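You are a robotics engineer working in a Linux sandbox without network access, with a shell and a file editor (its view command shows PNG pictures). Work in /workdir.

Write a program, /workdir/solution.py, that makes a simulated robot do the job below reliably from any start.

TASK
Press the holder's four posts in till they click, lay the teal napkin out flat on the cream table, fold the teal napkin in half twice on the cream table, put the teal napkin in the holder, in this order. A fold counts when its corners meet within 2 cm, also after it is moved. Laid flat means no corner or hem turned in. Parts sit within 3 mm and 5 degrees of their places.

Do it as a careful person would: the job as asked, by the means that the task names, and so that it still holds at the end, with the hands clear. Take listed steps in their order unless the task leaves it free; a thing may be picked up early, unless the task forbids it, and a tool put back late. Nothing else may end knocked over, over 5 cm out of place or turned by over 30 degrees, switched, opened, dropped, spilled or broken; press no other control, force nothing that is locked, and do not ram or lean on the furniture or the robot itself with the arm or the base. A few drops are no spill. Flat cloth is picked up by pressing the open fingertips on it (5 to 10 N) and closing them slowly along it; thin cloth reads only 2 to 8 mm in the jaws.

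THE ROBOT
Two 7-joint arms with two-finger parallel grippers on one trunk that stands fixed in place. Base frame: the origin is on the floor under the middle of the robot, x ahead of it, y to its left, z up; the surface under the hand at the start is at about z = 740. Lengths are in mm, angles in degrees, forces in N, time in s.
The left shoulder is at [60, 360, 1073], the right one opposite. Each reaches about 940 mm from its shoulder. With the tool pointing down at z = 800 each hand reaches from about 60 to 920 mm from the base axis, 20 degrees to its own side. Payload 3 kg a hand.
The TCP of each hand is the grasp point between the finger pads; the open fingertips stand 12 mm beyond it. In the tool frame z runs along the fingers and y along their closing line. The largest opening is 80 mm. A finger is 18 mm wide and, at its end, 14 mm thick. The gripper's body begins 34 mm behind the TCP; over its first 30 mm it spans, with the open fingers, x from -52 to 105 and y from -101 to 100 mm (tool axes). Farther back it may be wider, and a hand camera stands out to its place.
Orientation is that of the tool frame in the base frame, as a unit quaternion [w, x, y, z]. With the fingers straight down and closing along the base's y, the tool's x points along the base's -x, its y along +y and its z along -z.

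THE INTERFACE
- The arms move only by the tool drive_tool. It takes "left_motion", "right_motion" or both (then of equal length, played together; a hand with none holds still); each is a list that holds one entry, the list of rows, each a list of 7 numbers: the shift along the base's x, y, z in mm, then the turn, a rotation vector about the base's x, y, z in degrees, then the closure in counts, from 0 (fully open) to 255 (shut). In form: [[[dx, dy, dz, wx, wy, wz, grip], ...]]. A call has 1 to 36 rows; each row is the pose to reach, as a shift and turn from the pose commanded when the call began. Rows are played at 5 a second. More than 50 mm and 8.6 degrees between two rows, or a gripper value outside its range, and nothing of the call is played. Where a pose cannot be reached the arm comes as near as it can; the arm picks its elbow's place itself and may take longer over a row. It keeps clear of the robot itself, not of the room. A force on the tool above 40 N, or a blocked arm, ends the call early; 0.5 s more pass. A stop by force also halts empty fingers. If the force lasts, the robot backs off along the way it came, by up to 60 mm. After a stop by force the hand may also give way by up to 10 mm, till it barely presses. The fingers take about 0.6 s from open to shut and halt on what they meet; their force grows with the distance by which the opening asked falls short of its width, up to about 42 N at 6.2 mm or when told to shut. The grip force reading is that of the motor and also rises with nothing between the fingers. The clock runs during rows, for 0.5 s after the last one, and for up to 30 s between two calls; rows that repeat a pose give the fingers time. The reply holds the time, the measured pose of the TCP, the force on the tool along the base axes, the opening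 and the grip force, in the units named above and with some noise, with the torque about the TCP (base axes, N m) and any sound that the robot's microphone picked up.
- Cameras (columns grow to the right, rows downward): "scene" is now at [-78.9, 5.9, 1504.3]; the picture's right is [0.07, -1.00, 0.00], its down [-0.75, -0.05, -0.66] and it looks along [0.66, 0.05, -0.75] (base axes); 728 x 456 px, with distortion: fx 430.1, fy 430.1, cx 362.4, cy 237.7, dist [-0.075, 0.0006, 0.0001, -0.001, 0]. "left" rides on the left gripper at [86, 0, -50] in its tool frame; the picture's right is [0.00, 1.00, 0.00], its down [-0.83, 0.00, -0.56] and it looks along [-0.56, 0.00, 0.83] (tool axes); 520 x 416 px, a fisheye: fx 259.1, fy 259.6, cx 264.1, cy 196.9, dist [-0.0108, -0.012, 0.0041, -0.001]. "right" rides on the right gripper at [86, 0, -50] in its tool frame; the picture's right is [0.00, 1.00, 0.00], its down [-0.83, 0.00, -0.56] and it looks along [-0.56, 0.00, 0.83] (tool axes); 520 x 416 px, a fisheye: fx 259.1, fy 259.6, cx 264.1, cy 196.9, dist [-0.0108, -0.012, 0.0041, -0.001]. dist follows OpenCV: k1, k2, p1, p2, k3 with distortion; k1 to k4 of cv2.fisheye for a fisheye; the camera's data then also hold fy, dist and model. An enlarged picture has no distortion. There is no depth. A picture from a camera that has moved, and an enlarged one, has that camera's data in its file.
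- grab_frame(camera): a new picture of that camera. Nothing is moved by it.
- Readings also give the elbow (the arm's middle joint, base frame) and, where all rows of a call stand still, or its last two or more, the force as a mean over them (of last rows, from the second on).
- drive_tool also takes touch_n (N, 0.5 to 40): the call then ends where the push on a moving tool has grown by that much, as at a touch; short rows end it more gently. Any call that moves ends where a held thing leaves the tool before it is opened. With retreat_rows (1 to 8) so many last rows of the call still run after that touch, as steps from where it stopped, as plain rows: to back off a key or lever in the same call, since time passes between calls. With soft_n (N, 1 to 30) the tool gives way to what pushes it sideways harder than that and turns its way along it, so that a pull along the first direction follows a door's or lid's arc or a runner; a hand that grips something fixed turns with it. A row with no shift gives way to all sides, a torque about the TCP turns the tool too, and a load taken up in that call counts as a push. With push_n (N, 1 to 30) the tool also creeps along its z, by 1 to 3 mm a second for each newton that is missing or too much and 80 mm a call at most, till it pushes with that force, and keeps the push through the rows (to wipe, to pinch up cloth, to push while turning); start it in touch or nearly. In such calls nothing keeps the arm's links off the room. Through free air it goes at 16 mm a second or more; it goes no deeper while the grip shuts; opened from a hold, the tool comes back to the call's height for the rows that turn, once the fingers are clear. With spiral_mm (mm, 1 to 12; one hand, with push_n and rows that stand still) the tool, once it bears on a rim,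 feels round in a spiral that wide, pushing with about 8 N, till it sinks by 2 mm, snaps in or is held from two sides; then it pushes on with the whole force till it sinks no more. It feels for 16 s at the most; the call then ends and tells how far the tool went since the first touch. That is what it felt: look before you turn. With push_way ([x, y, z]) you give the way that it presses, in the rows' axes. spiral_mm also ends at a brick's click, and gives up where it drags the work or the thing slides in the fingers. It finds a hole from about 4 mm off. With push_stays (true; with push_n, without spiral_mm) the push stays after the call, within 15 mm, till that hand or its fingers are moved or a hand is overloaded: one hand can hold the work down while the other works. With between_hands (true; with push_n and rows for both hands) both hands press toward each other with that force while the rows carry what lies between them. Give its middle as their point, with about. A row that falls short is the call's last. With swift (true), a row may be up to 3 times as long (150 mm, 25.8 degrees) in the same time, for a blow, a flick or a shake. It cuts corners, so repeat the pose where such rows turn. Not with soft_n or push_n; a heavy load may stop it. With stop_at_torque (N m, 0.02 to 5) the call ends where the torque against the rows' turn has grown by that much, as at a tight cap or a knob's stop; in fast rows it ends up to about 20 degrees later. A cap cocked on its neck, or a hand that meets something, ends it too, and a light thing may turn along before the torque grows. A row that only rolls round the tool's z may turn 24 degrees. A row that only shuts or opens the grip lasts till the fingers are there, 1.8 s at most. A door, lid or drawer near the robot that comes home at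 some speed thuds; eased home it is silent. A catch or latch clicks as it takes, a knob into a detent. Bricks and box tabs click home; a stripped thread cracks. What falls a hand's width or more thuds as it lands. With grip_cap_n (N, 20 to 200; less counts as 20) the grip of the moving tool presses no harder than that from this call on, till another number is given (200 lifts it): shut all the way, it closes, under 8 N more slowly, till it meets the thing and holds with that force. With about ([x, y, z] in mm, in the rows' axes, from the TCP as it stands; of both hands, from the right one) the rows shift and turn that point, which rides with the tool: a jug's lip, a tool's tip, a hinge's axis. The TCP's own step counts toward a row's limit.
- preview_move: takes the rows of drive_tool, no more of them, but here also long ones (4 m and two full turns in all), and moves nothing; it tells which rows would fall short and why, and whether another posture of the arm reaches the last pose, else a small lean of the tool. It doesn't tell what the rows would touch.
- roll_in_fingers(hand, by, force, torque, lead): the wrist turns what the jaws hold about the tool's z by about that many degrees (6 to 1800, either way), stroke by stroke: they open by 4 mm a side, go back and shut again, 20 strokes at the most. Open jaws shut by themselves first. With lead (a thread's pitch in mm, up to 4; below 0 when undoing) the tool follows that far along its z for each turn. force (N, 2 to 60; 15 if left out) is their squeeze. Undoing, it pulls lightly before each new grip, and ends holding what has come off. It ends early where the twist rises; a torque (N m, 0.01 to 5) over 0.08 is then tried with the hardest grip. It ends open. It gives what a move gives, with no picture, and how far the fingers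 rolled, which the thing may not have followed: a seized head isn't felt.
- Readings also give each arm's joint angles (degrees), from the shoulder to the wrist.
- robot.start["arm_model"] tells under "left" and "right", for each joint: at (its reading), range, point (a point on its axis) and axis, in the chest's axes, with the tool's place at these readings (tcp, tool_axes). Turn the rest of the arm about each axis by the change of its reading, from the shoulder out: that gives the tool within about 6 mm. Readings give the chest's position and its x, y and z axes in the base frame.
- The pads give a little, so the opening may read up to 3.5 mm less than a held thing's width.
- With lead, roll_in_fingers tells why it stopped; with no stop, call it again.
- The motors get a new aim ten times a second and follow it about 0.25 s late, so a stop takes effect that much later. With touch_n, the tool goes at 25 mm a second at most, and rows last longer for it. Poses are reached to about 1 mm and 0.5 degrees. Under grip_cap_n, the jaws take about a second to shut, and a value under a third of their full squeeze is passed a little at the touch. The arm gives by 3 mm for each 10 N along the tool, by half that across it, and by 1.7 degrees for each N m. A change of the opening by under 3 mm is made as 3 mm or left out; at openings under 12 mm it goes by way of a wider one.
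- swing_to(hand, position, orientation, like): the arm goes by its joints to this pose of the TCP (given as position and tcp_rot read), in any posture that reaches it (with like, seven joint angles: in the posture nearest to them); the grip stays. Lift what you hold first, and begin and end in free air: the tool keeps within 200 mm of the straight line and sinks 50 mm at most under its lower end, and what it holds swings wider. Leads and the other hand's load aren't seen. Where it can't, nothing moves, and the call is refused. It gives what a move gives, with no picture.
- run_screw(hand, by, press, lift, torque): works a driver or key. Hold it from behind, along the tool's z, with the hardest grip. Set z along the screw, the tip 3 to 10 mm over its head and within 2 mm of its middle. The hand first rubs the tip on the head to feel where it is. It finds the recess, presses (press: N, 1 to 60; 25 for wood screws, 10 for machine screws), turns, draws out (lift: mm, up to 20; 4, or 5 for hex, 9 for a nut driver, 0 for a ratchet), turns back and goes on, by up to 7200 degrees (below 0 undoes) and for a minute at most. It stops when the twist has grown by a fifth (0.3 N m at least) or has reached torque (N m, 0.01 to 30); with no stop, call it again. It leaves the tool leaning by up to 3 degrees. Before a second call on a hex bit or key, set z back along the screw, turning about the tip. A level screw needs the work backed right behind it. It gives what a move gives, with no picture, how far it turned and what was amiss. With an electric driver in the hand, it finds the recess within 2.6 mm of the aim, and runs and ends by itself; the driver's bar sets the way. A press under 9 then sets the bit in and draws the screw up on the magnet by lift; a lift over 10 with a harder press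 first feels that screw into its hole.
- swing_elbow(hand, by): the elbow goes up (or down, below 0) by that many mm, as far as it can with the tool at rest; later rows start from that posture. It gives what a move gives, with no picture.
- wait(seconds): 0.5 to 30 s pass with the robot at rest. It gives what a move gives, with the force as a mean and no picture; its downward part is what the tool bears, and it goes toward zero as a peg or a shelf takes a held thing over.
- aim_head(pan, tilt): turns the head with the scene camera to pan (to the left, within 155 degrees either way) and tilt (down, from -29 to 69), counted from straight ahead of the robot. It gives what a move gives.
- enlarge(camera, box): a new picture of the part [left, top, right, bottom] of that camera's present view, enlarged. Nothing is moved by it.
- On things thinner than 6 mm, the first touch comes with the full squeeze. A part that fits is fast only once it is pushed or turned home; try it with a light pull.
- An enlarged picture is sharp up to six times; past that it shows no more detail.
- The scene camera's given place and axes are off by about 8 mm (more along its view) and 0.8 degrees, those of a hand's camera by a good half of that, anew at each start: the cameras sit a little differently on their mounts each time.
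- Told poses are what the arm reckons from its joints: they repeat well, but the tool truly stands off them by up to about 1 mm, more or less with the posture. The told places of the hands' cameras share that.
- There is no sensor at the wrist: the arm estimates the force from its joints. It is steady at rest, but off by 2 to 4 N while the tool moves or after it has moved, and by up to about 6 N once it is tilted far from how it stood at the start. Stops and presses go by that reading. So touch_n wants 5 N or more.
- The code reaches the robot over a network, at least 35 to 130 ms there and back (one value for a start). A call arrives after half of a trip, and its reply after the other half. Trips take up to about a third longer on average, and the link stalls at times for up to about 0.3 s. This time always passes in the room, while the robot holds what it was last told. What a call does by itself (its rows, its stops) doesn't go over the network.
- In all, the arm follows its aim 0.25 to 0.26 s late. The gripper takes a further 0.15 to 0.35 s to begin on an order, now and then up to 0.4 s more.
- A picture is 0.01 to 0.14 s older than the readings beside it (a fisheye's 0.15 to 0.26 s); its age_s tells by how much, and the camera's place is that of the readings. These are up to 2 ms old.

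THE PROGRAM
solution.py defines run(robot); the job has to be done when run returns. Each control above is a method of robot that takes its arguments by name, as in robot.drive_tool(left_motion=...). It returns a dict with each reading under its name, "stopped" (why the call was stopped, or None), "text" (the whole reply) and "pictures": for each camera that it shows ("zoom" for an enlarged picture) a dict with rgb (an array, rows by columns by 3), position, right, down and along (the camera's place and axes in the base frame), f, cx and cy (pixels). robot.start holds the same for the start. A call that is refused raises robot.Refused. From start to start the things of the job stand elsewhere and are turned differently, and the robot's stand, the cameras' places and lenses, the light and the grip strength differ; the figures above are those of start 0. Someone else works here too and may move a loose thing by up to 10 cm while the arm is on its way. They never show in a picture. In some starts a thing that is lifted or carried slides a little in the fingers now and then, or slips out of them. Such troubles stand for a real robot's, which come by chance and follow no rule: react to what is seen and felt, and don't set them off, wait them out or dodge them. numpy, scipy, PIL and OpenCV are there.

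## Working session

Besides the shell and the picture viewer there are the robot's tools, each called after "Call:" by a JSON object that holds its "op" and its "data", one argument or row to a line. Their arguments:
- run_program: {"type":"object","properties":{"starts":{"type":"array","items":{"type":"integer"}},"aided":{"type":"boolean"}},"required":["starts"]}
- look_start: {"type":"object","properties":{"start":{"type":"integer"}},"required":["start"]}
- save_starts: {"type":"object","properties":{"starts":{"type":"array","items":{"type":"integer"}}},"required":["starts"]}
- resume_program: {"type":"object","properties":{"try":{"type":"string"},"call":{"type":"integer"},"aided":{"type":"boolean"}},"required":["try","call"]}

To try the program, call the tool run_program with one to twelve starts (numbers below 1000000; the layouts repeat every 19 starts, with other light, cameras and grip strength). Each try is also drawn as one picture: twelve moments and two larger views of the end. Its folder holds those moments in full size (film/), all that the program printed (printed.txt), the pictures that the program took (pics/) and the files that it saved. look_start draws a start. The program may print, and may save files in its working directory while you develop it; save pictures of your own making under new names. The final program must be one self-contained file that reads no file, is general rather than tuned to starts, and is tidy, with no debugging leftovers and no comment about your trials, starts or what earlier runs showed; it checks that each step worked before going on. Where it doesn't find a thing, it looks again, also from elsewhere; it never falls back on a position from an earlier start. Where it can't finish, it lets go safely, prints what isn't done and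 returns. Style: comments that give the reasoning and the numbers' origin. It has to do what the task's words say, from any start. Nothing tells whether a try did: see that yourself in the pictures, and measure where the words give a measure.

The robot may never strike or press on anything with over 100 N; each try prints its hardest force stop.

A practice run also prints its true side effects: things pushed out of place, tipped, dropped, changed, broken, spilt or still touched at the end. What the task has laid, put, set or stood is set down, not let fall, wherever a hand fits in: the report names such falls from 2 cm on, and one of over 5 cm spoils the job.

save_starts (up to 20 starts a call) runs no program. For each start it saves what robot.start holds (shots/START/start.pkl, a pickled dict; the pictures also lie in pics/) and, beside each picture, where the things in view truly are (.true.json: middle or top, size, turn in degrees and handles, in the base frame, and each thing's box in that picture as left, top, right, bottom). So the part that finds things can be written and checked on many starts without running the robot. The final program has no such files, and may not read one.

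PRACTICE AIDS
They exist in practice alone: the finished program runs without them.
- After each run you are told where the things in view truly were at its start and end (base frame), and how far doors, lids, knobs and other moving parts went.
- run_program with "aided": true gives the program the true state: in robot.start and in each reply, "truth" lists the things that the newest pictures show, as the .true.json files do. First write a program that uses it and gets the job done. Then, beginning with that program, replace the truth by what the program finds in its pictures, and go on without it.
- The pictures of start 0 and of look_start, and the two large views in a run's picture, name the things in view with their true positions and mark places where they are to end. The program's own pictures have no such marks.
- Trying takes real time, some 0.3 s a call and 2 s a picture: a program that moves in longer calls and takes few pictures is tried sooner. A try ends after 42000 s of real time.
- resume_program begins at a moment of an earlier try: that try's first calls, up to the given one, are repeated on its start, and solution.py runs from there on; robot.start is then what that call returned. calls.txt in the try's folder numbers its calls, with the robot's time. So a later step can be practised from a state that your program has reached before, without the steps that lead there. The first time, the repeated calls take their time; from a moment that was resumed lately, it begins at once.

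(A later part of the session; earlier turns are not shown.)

```bash
/tmp/last.sh up,astride,regrip,back,forth,loose,f2 "5 1.1"
```

```text
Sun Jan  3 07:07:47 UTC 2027
SEE f1 [660. 110. 26.] 371 182 fill 0.943 cell 0 area 64 C 2 | open 0.5 top 762 hems 12 365 7 376 diag 369 372 z [741 752 742 741] t 400
 shift left [-4.5 0. ] 0.94
 shift right [-7.5 10.5] 0.85
 end left [-4.5 0. ] [-2.7 -6.2] [(2, 8, 7), (3, 0, 8)]
 end right [-7.5 10.5] [-3. 5.7] []
 pinch <[476.8 95. 752. ] yaw -64> <[543.8 -30.3 753.9] yaw 116 lean [-6.6 13.5]> off [1.4 0.2 0. ] [ 1.5 -0.2 -0.1] F [6.5 7.2] w [2.5, 2.5] t 417.6
 @held 143 [2.5, 2.5] [[326, 20, -30], [320, 19, -19], [2, 30, 7], [1, 14, -13]]
 left behind left 0
 left behind right 0
 @drawn 142 [2.5, 2.5] [[207, 41, -123], [200, 40, -112], [2, 31, 8], [0, 14, -13]]
 lying left (([21.6, 12.9]), [(0, 0, -1), (1, 6, 0)])
 lying right (([ 1.7, 16.4]), [])
 lying left (([-0.1, -0.4]), [(0, 0, 0), (1, 6, 1)])
 lying right (([0. , 0.8]), [])
 @down 143 [2.5, 2.5] [[48, 27, -27], [40, 27, -16], [3, 30, 7], [0, 14, -13]]
 #open max 41 [[0, 0, 0], [-6, 0, 10], [20, -9, 18], [-15, -19, 33]]
 @open 142 [65.5, 66.2] [[14, 29, -27], [8, 29, -17], [33, 18, -9], [-3, 11, 6]]
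 #over max 35 [[0, 0, 0], [-4, 1, 6], [26, -16, 0], [0, -17, 16]]
 @over 142 [65.5, 66.2] [[-32, 33, -32], [-36, 35, -26], [-8, 15, -32], [-34, 17, -16]]
 #pressed max 37 [[0, 0, 0], [-4, 2, 2], [30, -15, 0], [1, -17, 6]]
 @up 143 [65.5, 66.2] [[-32, 33, -44], [-35, 35, -42], [-4, 17, -44], [-34, 18, -33]]
 #up max 36 [[0, 0, 0], [-4, 2, 2], [29, -13, 0], [-1, -15, 11]]
 @astride 142 [43.5, 44.2] [[1, 30, -18], [-2, 32, -17], [28, 14, -18], [-4, 15, -5]]
 @regrip 144 [5, 2] [[12, 32, -18], [8, 32, -16], [10, 18, -1], [0, 10, 8]]
 @back 143 [1.8, 1.8] [[80, 27, -53], [74, 26, -43], [103, 5, -36], [1, 10, 8]]
 @forth 142 [1.8, 1.8] [[14, 33, -30], [10, 34, -24], [38, 17, -25], [1, 10, 8]]
 #forth max 50 [[0, 0, 0], [-4, 0, 6], [25, -15, 5], [-11, -25, 38]]
 @loose 142 [49.8, 50.2] [[-10, 37, -30], [-14, 37, -24], [14, 19, -26], [1, 16, -10]]
 #loose max 33 [[0, 0, 0], [-4, 0, 6], [25, -15, 4], [13, -20, 20]]
 #after max 33 [[0, 0, 0], [-4, 0, 6], [25, -15, 4], [13, -20, 20]]
SEE f2 [578. 82. 34.] 190 188 fill 0.888 cell 0 area 32 C 3 | open 0.26 top 768 hems 7 33 21 31 diag 29 30 z [741 747 745 761] t 470
```

View /workdir/v/a.png

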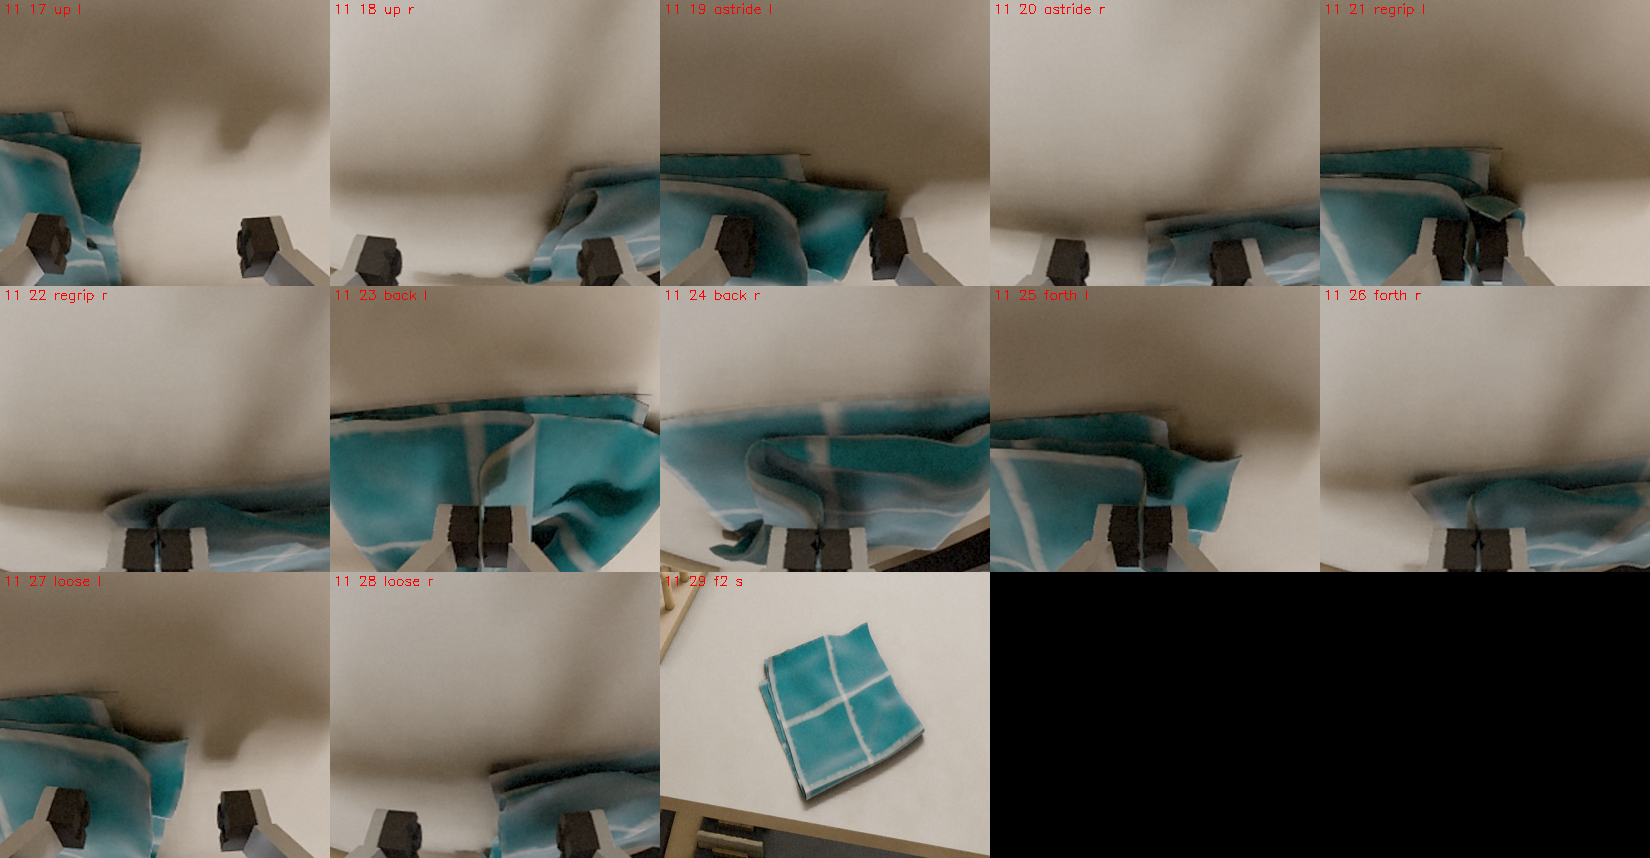

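```bash
cd /workdir; cat >> src/x5.py <<'E'
LAYS["crease"] = (165.0, 165.0, ((55, 32), (22, 9), (0, 8)))
def fold2_c(n, outline, jaws=72.0, insets=(10, 14), push=7.0, tilt=None, true=True, lay=True):
    global PINCH_PUSH
    hands, rig = n.hands, n.rig
    ahead = -outline.side(180)[0]; line = left_of(ahead); A = angle_of(ahead)
    mid = outline.box[:2]
    pinches = {h: Pinch(mid + SIDE[h] * (outline.width / 2 - i) * line, A + 90, jaws, tilts=(0, 6, 12, -6) if tilt is None or h == 'right' else (tilt,)) for h, i in zip(HANDS, insets)}
    end = mid - 10 * ahead
    def route(hold):
        return heading(hold.yaws['left'] + hold.angle) @ line < 0 and sum(n.lay_way(hold, end, A, 'crease', 1), [])
    poses = hands.plan(pinches, route)
    sights = poses and n.sight(outline, pinches, poses)
    if not sights: log('no plan'); return
    C = corners(rig)[:, :2]
    shifts = {h: s for h, (_, s) in sights.items()}
    if true:
        for h in HANDS:
            shifts[h] = shifts[h] + ((C.mean(0) - pinches[h].place - shifts[h]) @ ahead) * ahead
    poses = shifted(poses, shifts)
    log('  corners', [((c - poses['left'].p[:2]) @ np.array([ahead, line]).T).round().astype(int).tolist() for c in C])
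    PINCH_PUSH = push
    hands.pinch(poses); probe(hands, 'held')
    hands.shift(30 * UP, speed=60); probe(hands, 'lifted')
    if not lay: return
    up, down = n.lay_way(Hold(hands.poses()), end, A, 'crease', 1)
    hands.carry(up, 120, rest=4); probe(hands, 'hang')
    hands.carry(down, 90); probe(hands, 'down')
    hands.let_go(); gaps(rig, 'after', ahead)
E
/tmp/mk.sh 088_start11 x5.py <<'E'
def run(robot):
    room=Room(robot); restore(room); room.in_block=[1,2,3]; n=Napkin(room); o=n.see('f1')
    fold2_c(n,o); o=n.see('f2')
E
```

```text
2628 lines
```

Call:
{"op": "resume_program", "data": {
  "try": "088_start11",
  "call": 248,
  "aided": true
}}

```text
start 11: the program ran to its end; ended at 463 s after 31 calls; force stops 0; side effects: none; picture: runs/100_start11/film.png
truly, at the start (base frame, mm): napkin holder middle [669.0, -214.0, 749.0], turned -94.0 degrees; beech post middle [608.0, 372.0, 778.0], turned -101.0 degrees; beech post middle [657.0, 362.0, 778.0], turned -101.0 degrees; beech post middle [706.0, 352.0, 778.0], turned -101.0 degrees; beech post middle [755.0, 342.0, 778.0], turned -101.0 degrees; teal napkin middle [649.0, 181.0, 763.0], its own corners [[565.0, 176.0, 741.0], [666.0, 65.0, 741.0], [644.0, 150.0, 794.0], [603.0, 307.0, 741.0]], 20% lying open; cream table top [770.0, 20.0, 740.0], turned -90.0 degrees; holder top [669.0, -214.0, 758.0], turned -94.0 degrees; drilled block middle [682.0, 357.0, 749.0], turned -101.0 degrees
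truly, at the end (base frame, mm): napkin holder middle [658.0, -333.0, 749.0], turned -92.0 degrees; beech post middle [608.0, 373.0, 778.0], turned -101.0 degrees; beech post middle [657.0, 363.0, 778.0], turned -101.0 degrees; beech post middle [706.0, 354.0, 778.0], turned -99.0 degrees; beech post middle [661.0, -211.0, 779.0], turned -120.0 degrees; teal napkin middle [595.0, 77.0, 743.0], its own corners [[485.0, 134.0, 742.0], [491.0, 139.0, 741.0], [480.0, 124.0, 742.0], [473.0, 97.0, 741.0]], 26% lying open; cream table top [770.0, 20.0, 740.0], turned -90.0 degrees; holder top [658.0, -333.0, 758.0], turned -92.0 degrees
```

```bash
/tmp/last.sh hover,held,lifted,hang,down,f2 "6 0.95"
```

```text
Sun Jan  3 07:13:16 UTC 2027
SEE f1 [660. 110. 26.] 371 182 fill 0.943 cell 0 area 64 C 2 | open 0.5 top 762 hems 12 365 7 376 diag 369 372 z [741 752 742 741] t 400
 shift left [-3. 1.5] 0.94
 shift right [-7.5 6. ] 0.87
 corners [[187, 13], [183, 9], [-181, -5], [-189, -5]]
 pinch <[619.9 187. 752.9] yaw -64 lean [ 2.6 -5.4]> <[689.4 45.4 752.9] yaw 116 lean [-2.6 5.4]> off [1.7 0.3 0.1] [ 2.5 0.1 -0.1] F [6.1 6.4] w [3, 2.8] t 418.2
 @held 158 [3, 2.8] [[153, 11, -29], [147, 8, -18], [-148, 6, -29], [-157, -4, -29]]
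 @lifted 158 [3, 2.8] [[139, 10, -60], [133, 7, -49], [-137, 6, -60], [-146, -3, -60]]
 @hang 158 [3, 2.8] [[7, 10, -168], [19, 9, -159], [3, 6, -160], [2, -14, -181]]
 @down 158 [3, 2.8] [[-135, 18, -18], [-128, 22, -20], [-145, 13, -18], [-162, -9, -20]]
 #after max 46 [[-8, -2, 1], [0, 0, 0], [-16, -9, 1], [-35, -30, 0]]
SEE f2 [598. 75. 25.] 199 192 fill 0.888 cell 0 area 34 C 2 | open 0.26 top 757 hems 8 19 28 39 diag 11 46 z [742 741 742 741] t 463
```

View /workdir/v/a.png

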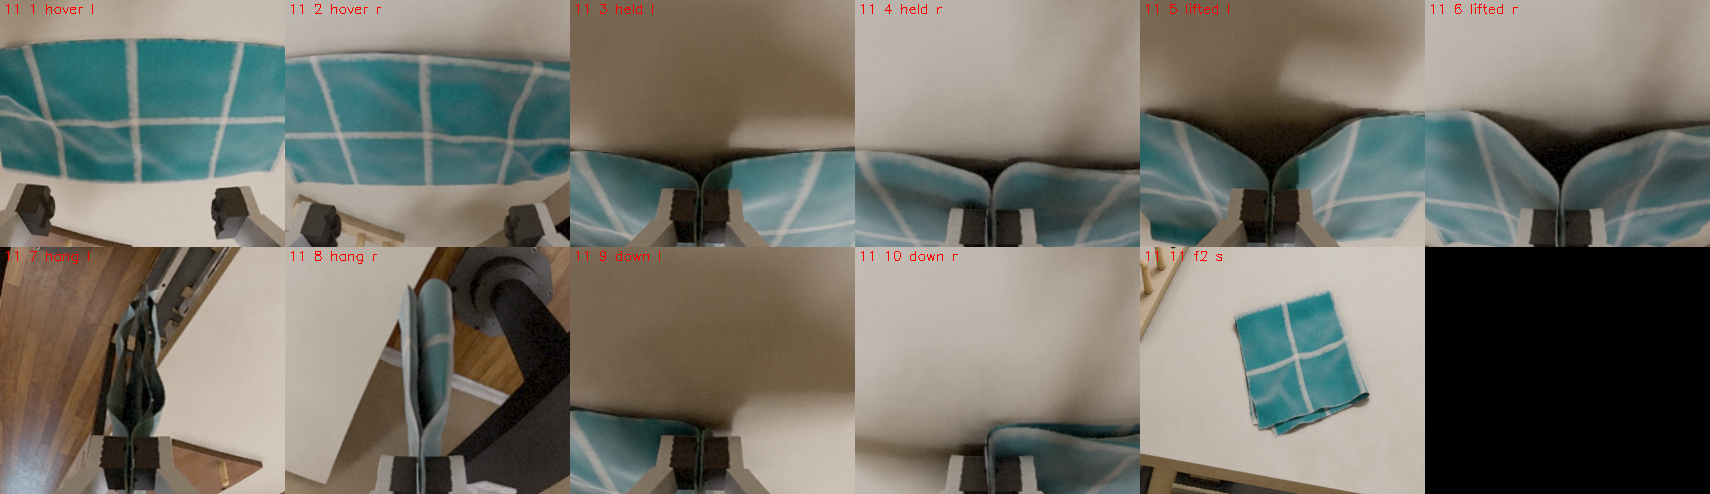

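```bash
cd /workdir; cat >> src/x5.py <<'E'
def fold2_d(n, outline, jaws=52.0, tilt=15, drag=16.0, edge=4.0, right=14, push=7.0, lay=True, rj=None):
    global PINCH_PUSH
    hands, rig = n.hands, n.rig
    ahead = -outline.side(180)[0]; line = left_of(ahead); A = angle_of(ahead)
    mid = outline.box[:2]
    pinches = {h: Pinch(mid + SIDE[h] * (outline.width / 2 - i) * line, A + 90, jaws, tilts=(0, 6, 12, -6) if h == 'right' else (tilt,)) for h, i in zip(HANDS, (10, right))}
    end = mid - 10 * ahead
    def route(hold):
        return heading(hold.yaws['left'] + hold.angle) @ line < 0 and sum(n.lay_way(hold, end, A, 'crease', 1), [])
    poses = hands.plan(pinches, route)
    sights = poses and n.sight(outline, pinches, poses)
    if not sights: log('no plan'); return
    C = corners(rig)[:, :2]
    shifts = {h: s for h, (_, s) in sights.items()}
    for h in HANDS:
        shifts[h] = shifts[h] + ((C.mean(0) - pinches[h].place - shifts[h]) @ ahead) * ahead
    poses = shifted(poses, shifts)
    def side(view, p):
        grid = level_grid(p, -line, ahead, (-40, 40), (-35, 35))
        cloth = cloth_in(view, n.room.cream['left'], grid)
        return p - (np.median(cloth.argmax(0)) / 2 - 40) * line
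    rim = side(sights['left'][0], poses['left'].p[:2]); log('  rim', (rim - poses['left'].p[:2]) @ line)
    if drag:
        p = poses['left']; p = Pose(at(rim - 10 * line, p.p[2] + 8), p.yaw, p.lean)
        rig.go({'right': rig.pose('right').moved(at(-40 * line, 0))})
        hands.descend({'left': p}); hands.press(3.0, ['left'])
        rig.play({'left': [(rig.pose('left').moved(at(-drag * t * line, 0)), jaws) for t in [*np.linspace(0, 1, 7)[1:], 1]]}, push_n=3.0, push_way=STRAIGHT_DOWN)
        hands.shift(20 * UP, ['left'], speed=60)
        rig.go({'left': poses['left'].at_height(830)}, rest=2)
        view = n.room.look('left'); keep(n.room, 'dragged', view, 'left')
        rim = side(view, poses['left'].p[:2]); log('  rim', (rim - poses['left'].p[:2]) @ line)
    p = poses['left']; low = TIP * math.sin(math.radians(tilt)) - 9 * math.cos(math.radians(tilt))
    poses['left'] = Pose(at(p.p[:2] + ((rim - p.p[:2]) @ line - edge + low) * line, p.p[2]), p.yaw, p.lean)
    rig.go({h: q.at_height(850) for h, q in poses.items()})
    PINCH_PUSH = push
    hands.descend({h: q.moved(10 * UP) for h, q in poses.items()}); hands.press(push, HANDS); probe(hands, 'on')
    hands.work_jaws(0.0, {h: np.zeros(2) for h in HANDS}, push)
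    hands.raked = dict.fromkeys(HANDS, 0)
    hands.shift(20 * UP, speed=60); probe(hands, 'held')
    if not lay: return
    up, down = n.lay_way(Hold(hands.poses()), end, A, 'crease', 1)
    hands.carry(up, 120, rest=4); probe(hands, 'hang')
    hands.carry(down, 90); probe(hands, 'down')
    hands.let_go(); gaps(rig, 'after', ahead)
E
/tmp/mk.sh 088_start11 x5.py <<'E'
def run(robot):
    room=Room(robot); restore(room); room.in_block=[1,2,3]; n=Napkin(room); o=n.see('f1')
    fold2_d(n,o); o=n.see('f2')
E
```

```text
2672 lines
```

Call:
{"op": "resume_program", "data": {
  "try": "088_start11",
  "call": 248,
  "aided": true
}}

```text
start 11: the program ran to its end; ended at 472 s after 40 calls; force stops 0; side effects: none; picture: runs/101_start11/film.png
truly, at the start (base frame, mm): napkin holder middle [669.0, -214.0, 749.0], turned -94.0 degrees; beech post middle [608.0, 372.0, 778.0], turned -101.0 degrees; beech post middle [657.0, 362.0, 778.0], turned -101.0 degrees; beech post middle [706.0, 352.0, 778.0], turned -101.0 degrees; beech post middle [755.0, 342.0, 778.0], turned -101.0 degrees; teal napkin middle [649.0, 181.0, 763.0], its own corners [[565.0, 176.0, 741.0], [666.0, 65.0, 741.0], [644.0, 150.0, 794.0], [603.0, 307.0, 741.0]], 20% lying open; cream table top [770.0, 20.0, 740.0], turned -90.0 degrees; holder top [669.0, -214.0, 758.0], turned -94.0 degrees; drilled block middle [682.0, 357.0, 749.0], turned -101.0 degrees
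truly, at the end (base frame, mm): napkin holder middle [658.0, -333.0, 749.0], turned -92.0 degrees; beech post middle [608.0, 373.0, 778.0], turned -101.0 degrees; beech post middle [657.0, 363.0, 778.0], turned -101.0 degrees; beech post middle [706.0, 354.0, 778.0], turned -99.0 degrees; beech post middle [661.0, -211.0, 779.0], turned -120.0 degrees; teal napkin middle [582.0, 71.0, 743.0], its own corners [[464.0, 114.0, 741.0], [475.0, 124.0, 741.0], [470.0, 126.0, 741.0], [465.0, 107.0, 742.0]], 26% lying open; cream table top [770.0, 20.0, 740.0], turned -90.0 degrees; holder top [658.0, -333.0, 758.0], turned -92.0 degrees
```

```bash
/tmp/last.sh dragged,on,held,hang,down,f2 "5 1.1"
```

```text
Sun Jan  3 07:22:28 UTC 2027
SEE f1 [660. 110. 26.] 371 182 fill 0.943 cell 0 area 64 C 2 | open 0.5 top 762 hems 12 365 7 376 diag 369 372 z [741 752 742 741] t 400
 shift left [-4.5 3. ] 0.94
 shift right [-7.5 6. ] 0.87
 rim 9.499999999999991
 rim 1.500000000000017
 @on 150 [52, 52] [[182, 17, -15], [179, 15, -4], [-179, 7, -15], [-186, 0, -15]]
 @held 149 [2.2, 2.8] [[168, 15, -32], [161, 13, -21], [-159, 12, -32], [-169, 1, -32]]
 @hang 150 [2.2, 2.8] [[3, 9, -186], [22, 12, -174], [1, 16, -172], [0, 0, -186]]
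 @down 150 [2.5, 3] [[-163, 14, -20], [-150, 18, -20], [-153, 21, -20], [-166, 6, -19]]
 #after max 20 [[0, 0, 0], [14, 4, 0], [11, 8, 0], [-2, -7, 1]]
SEE f2 [588. 69. 23.] 191 185 fill 0.933 cell 0 area 33 C 2 | open 0.26 top 759 hems 15 5 20 7 diag 13 20 z [741 741 741 742] t 472
```

View /workdir/v/a.png

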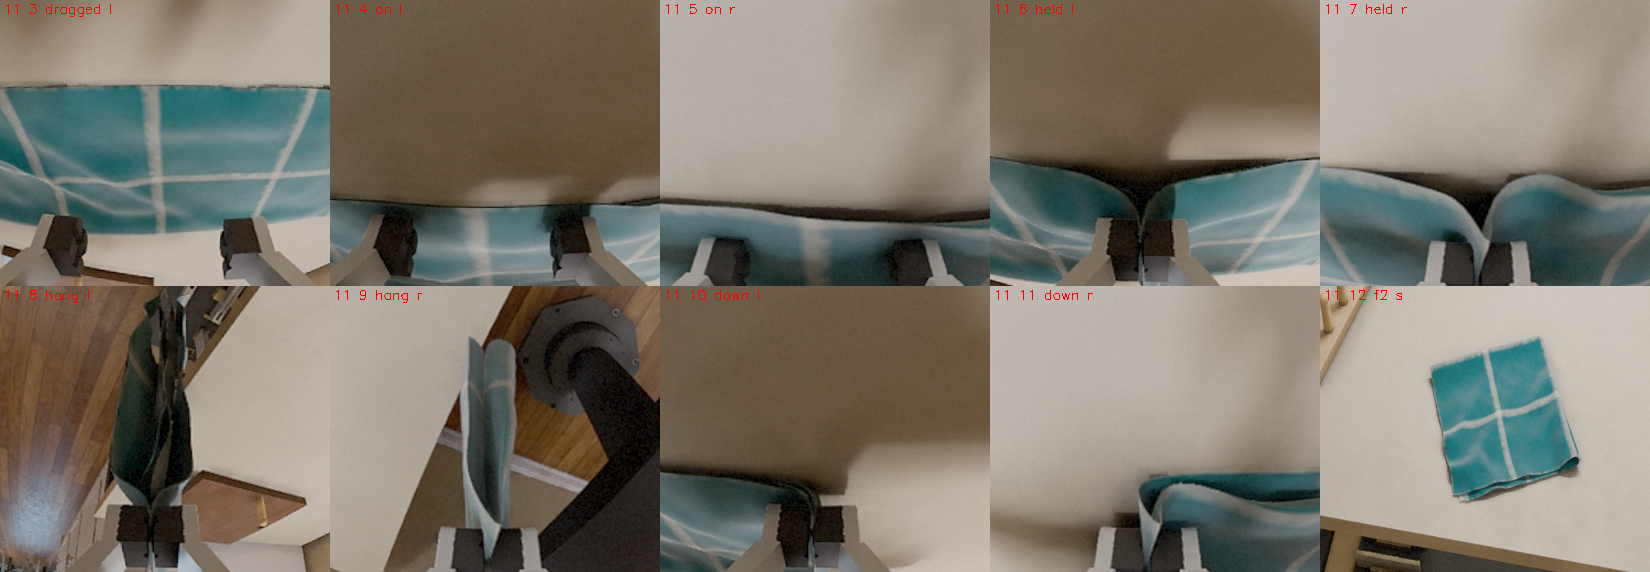

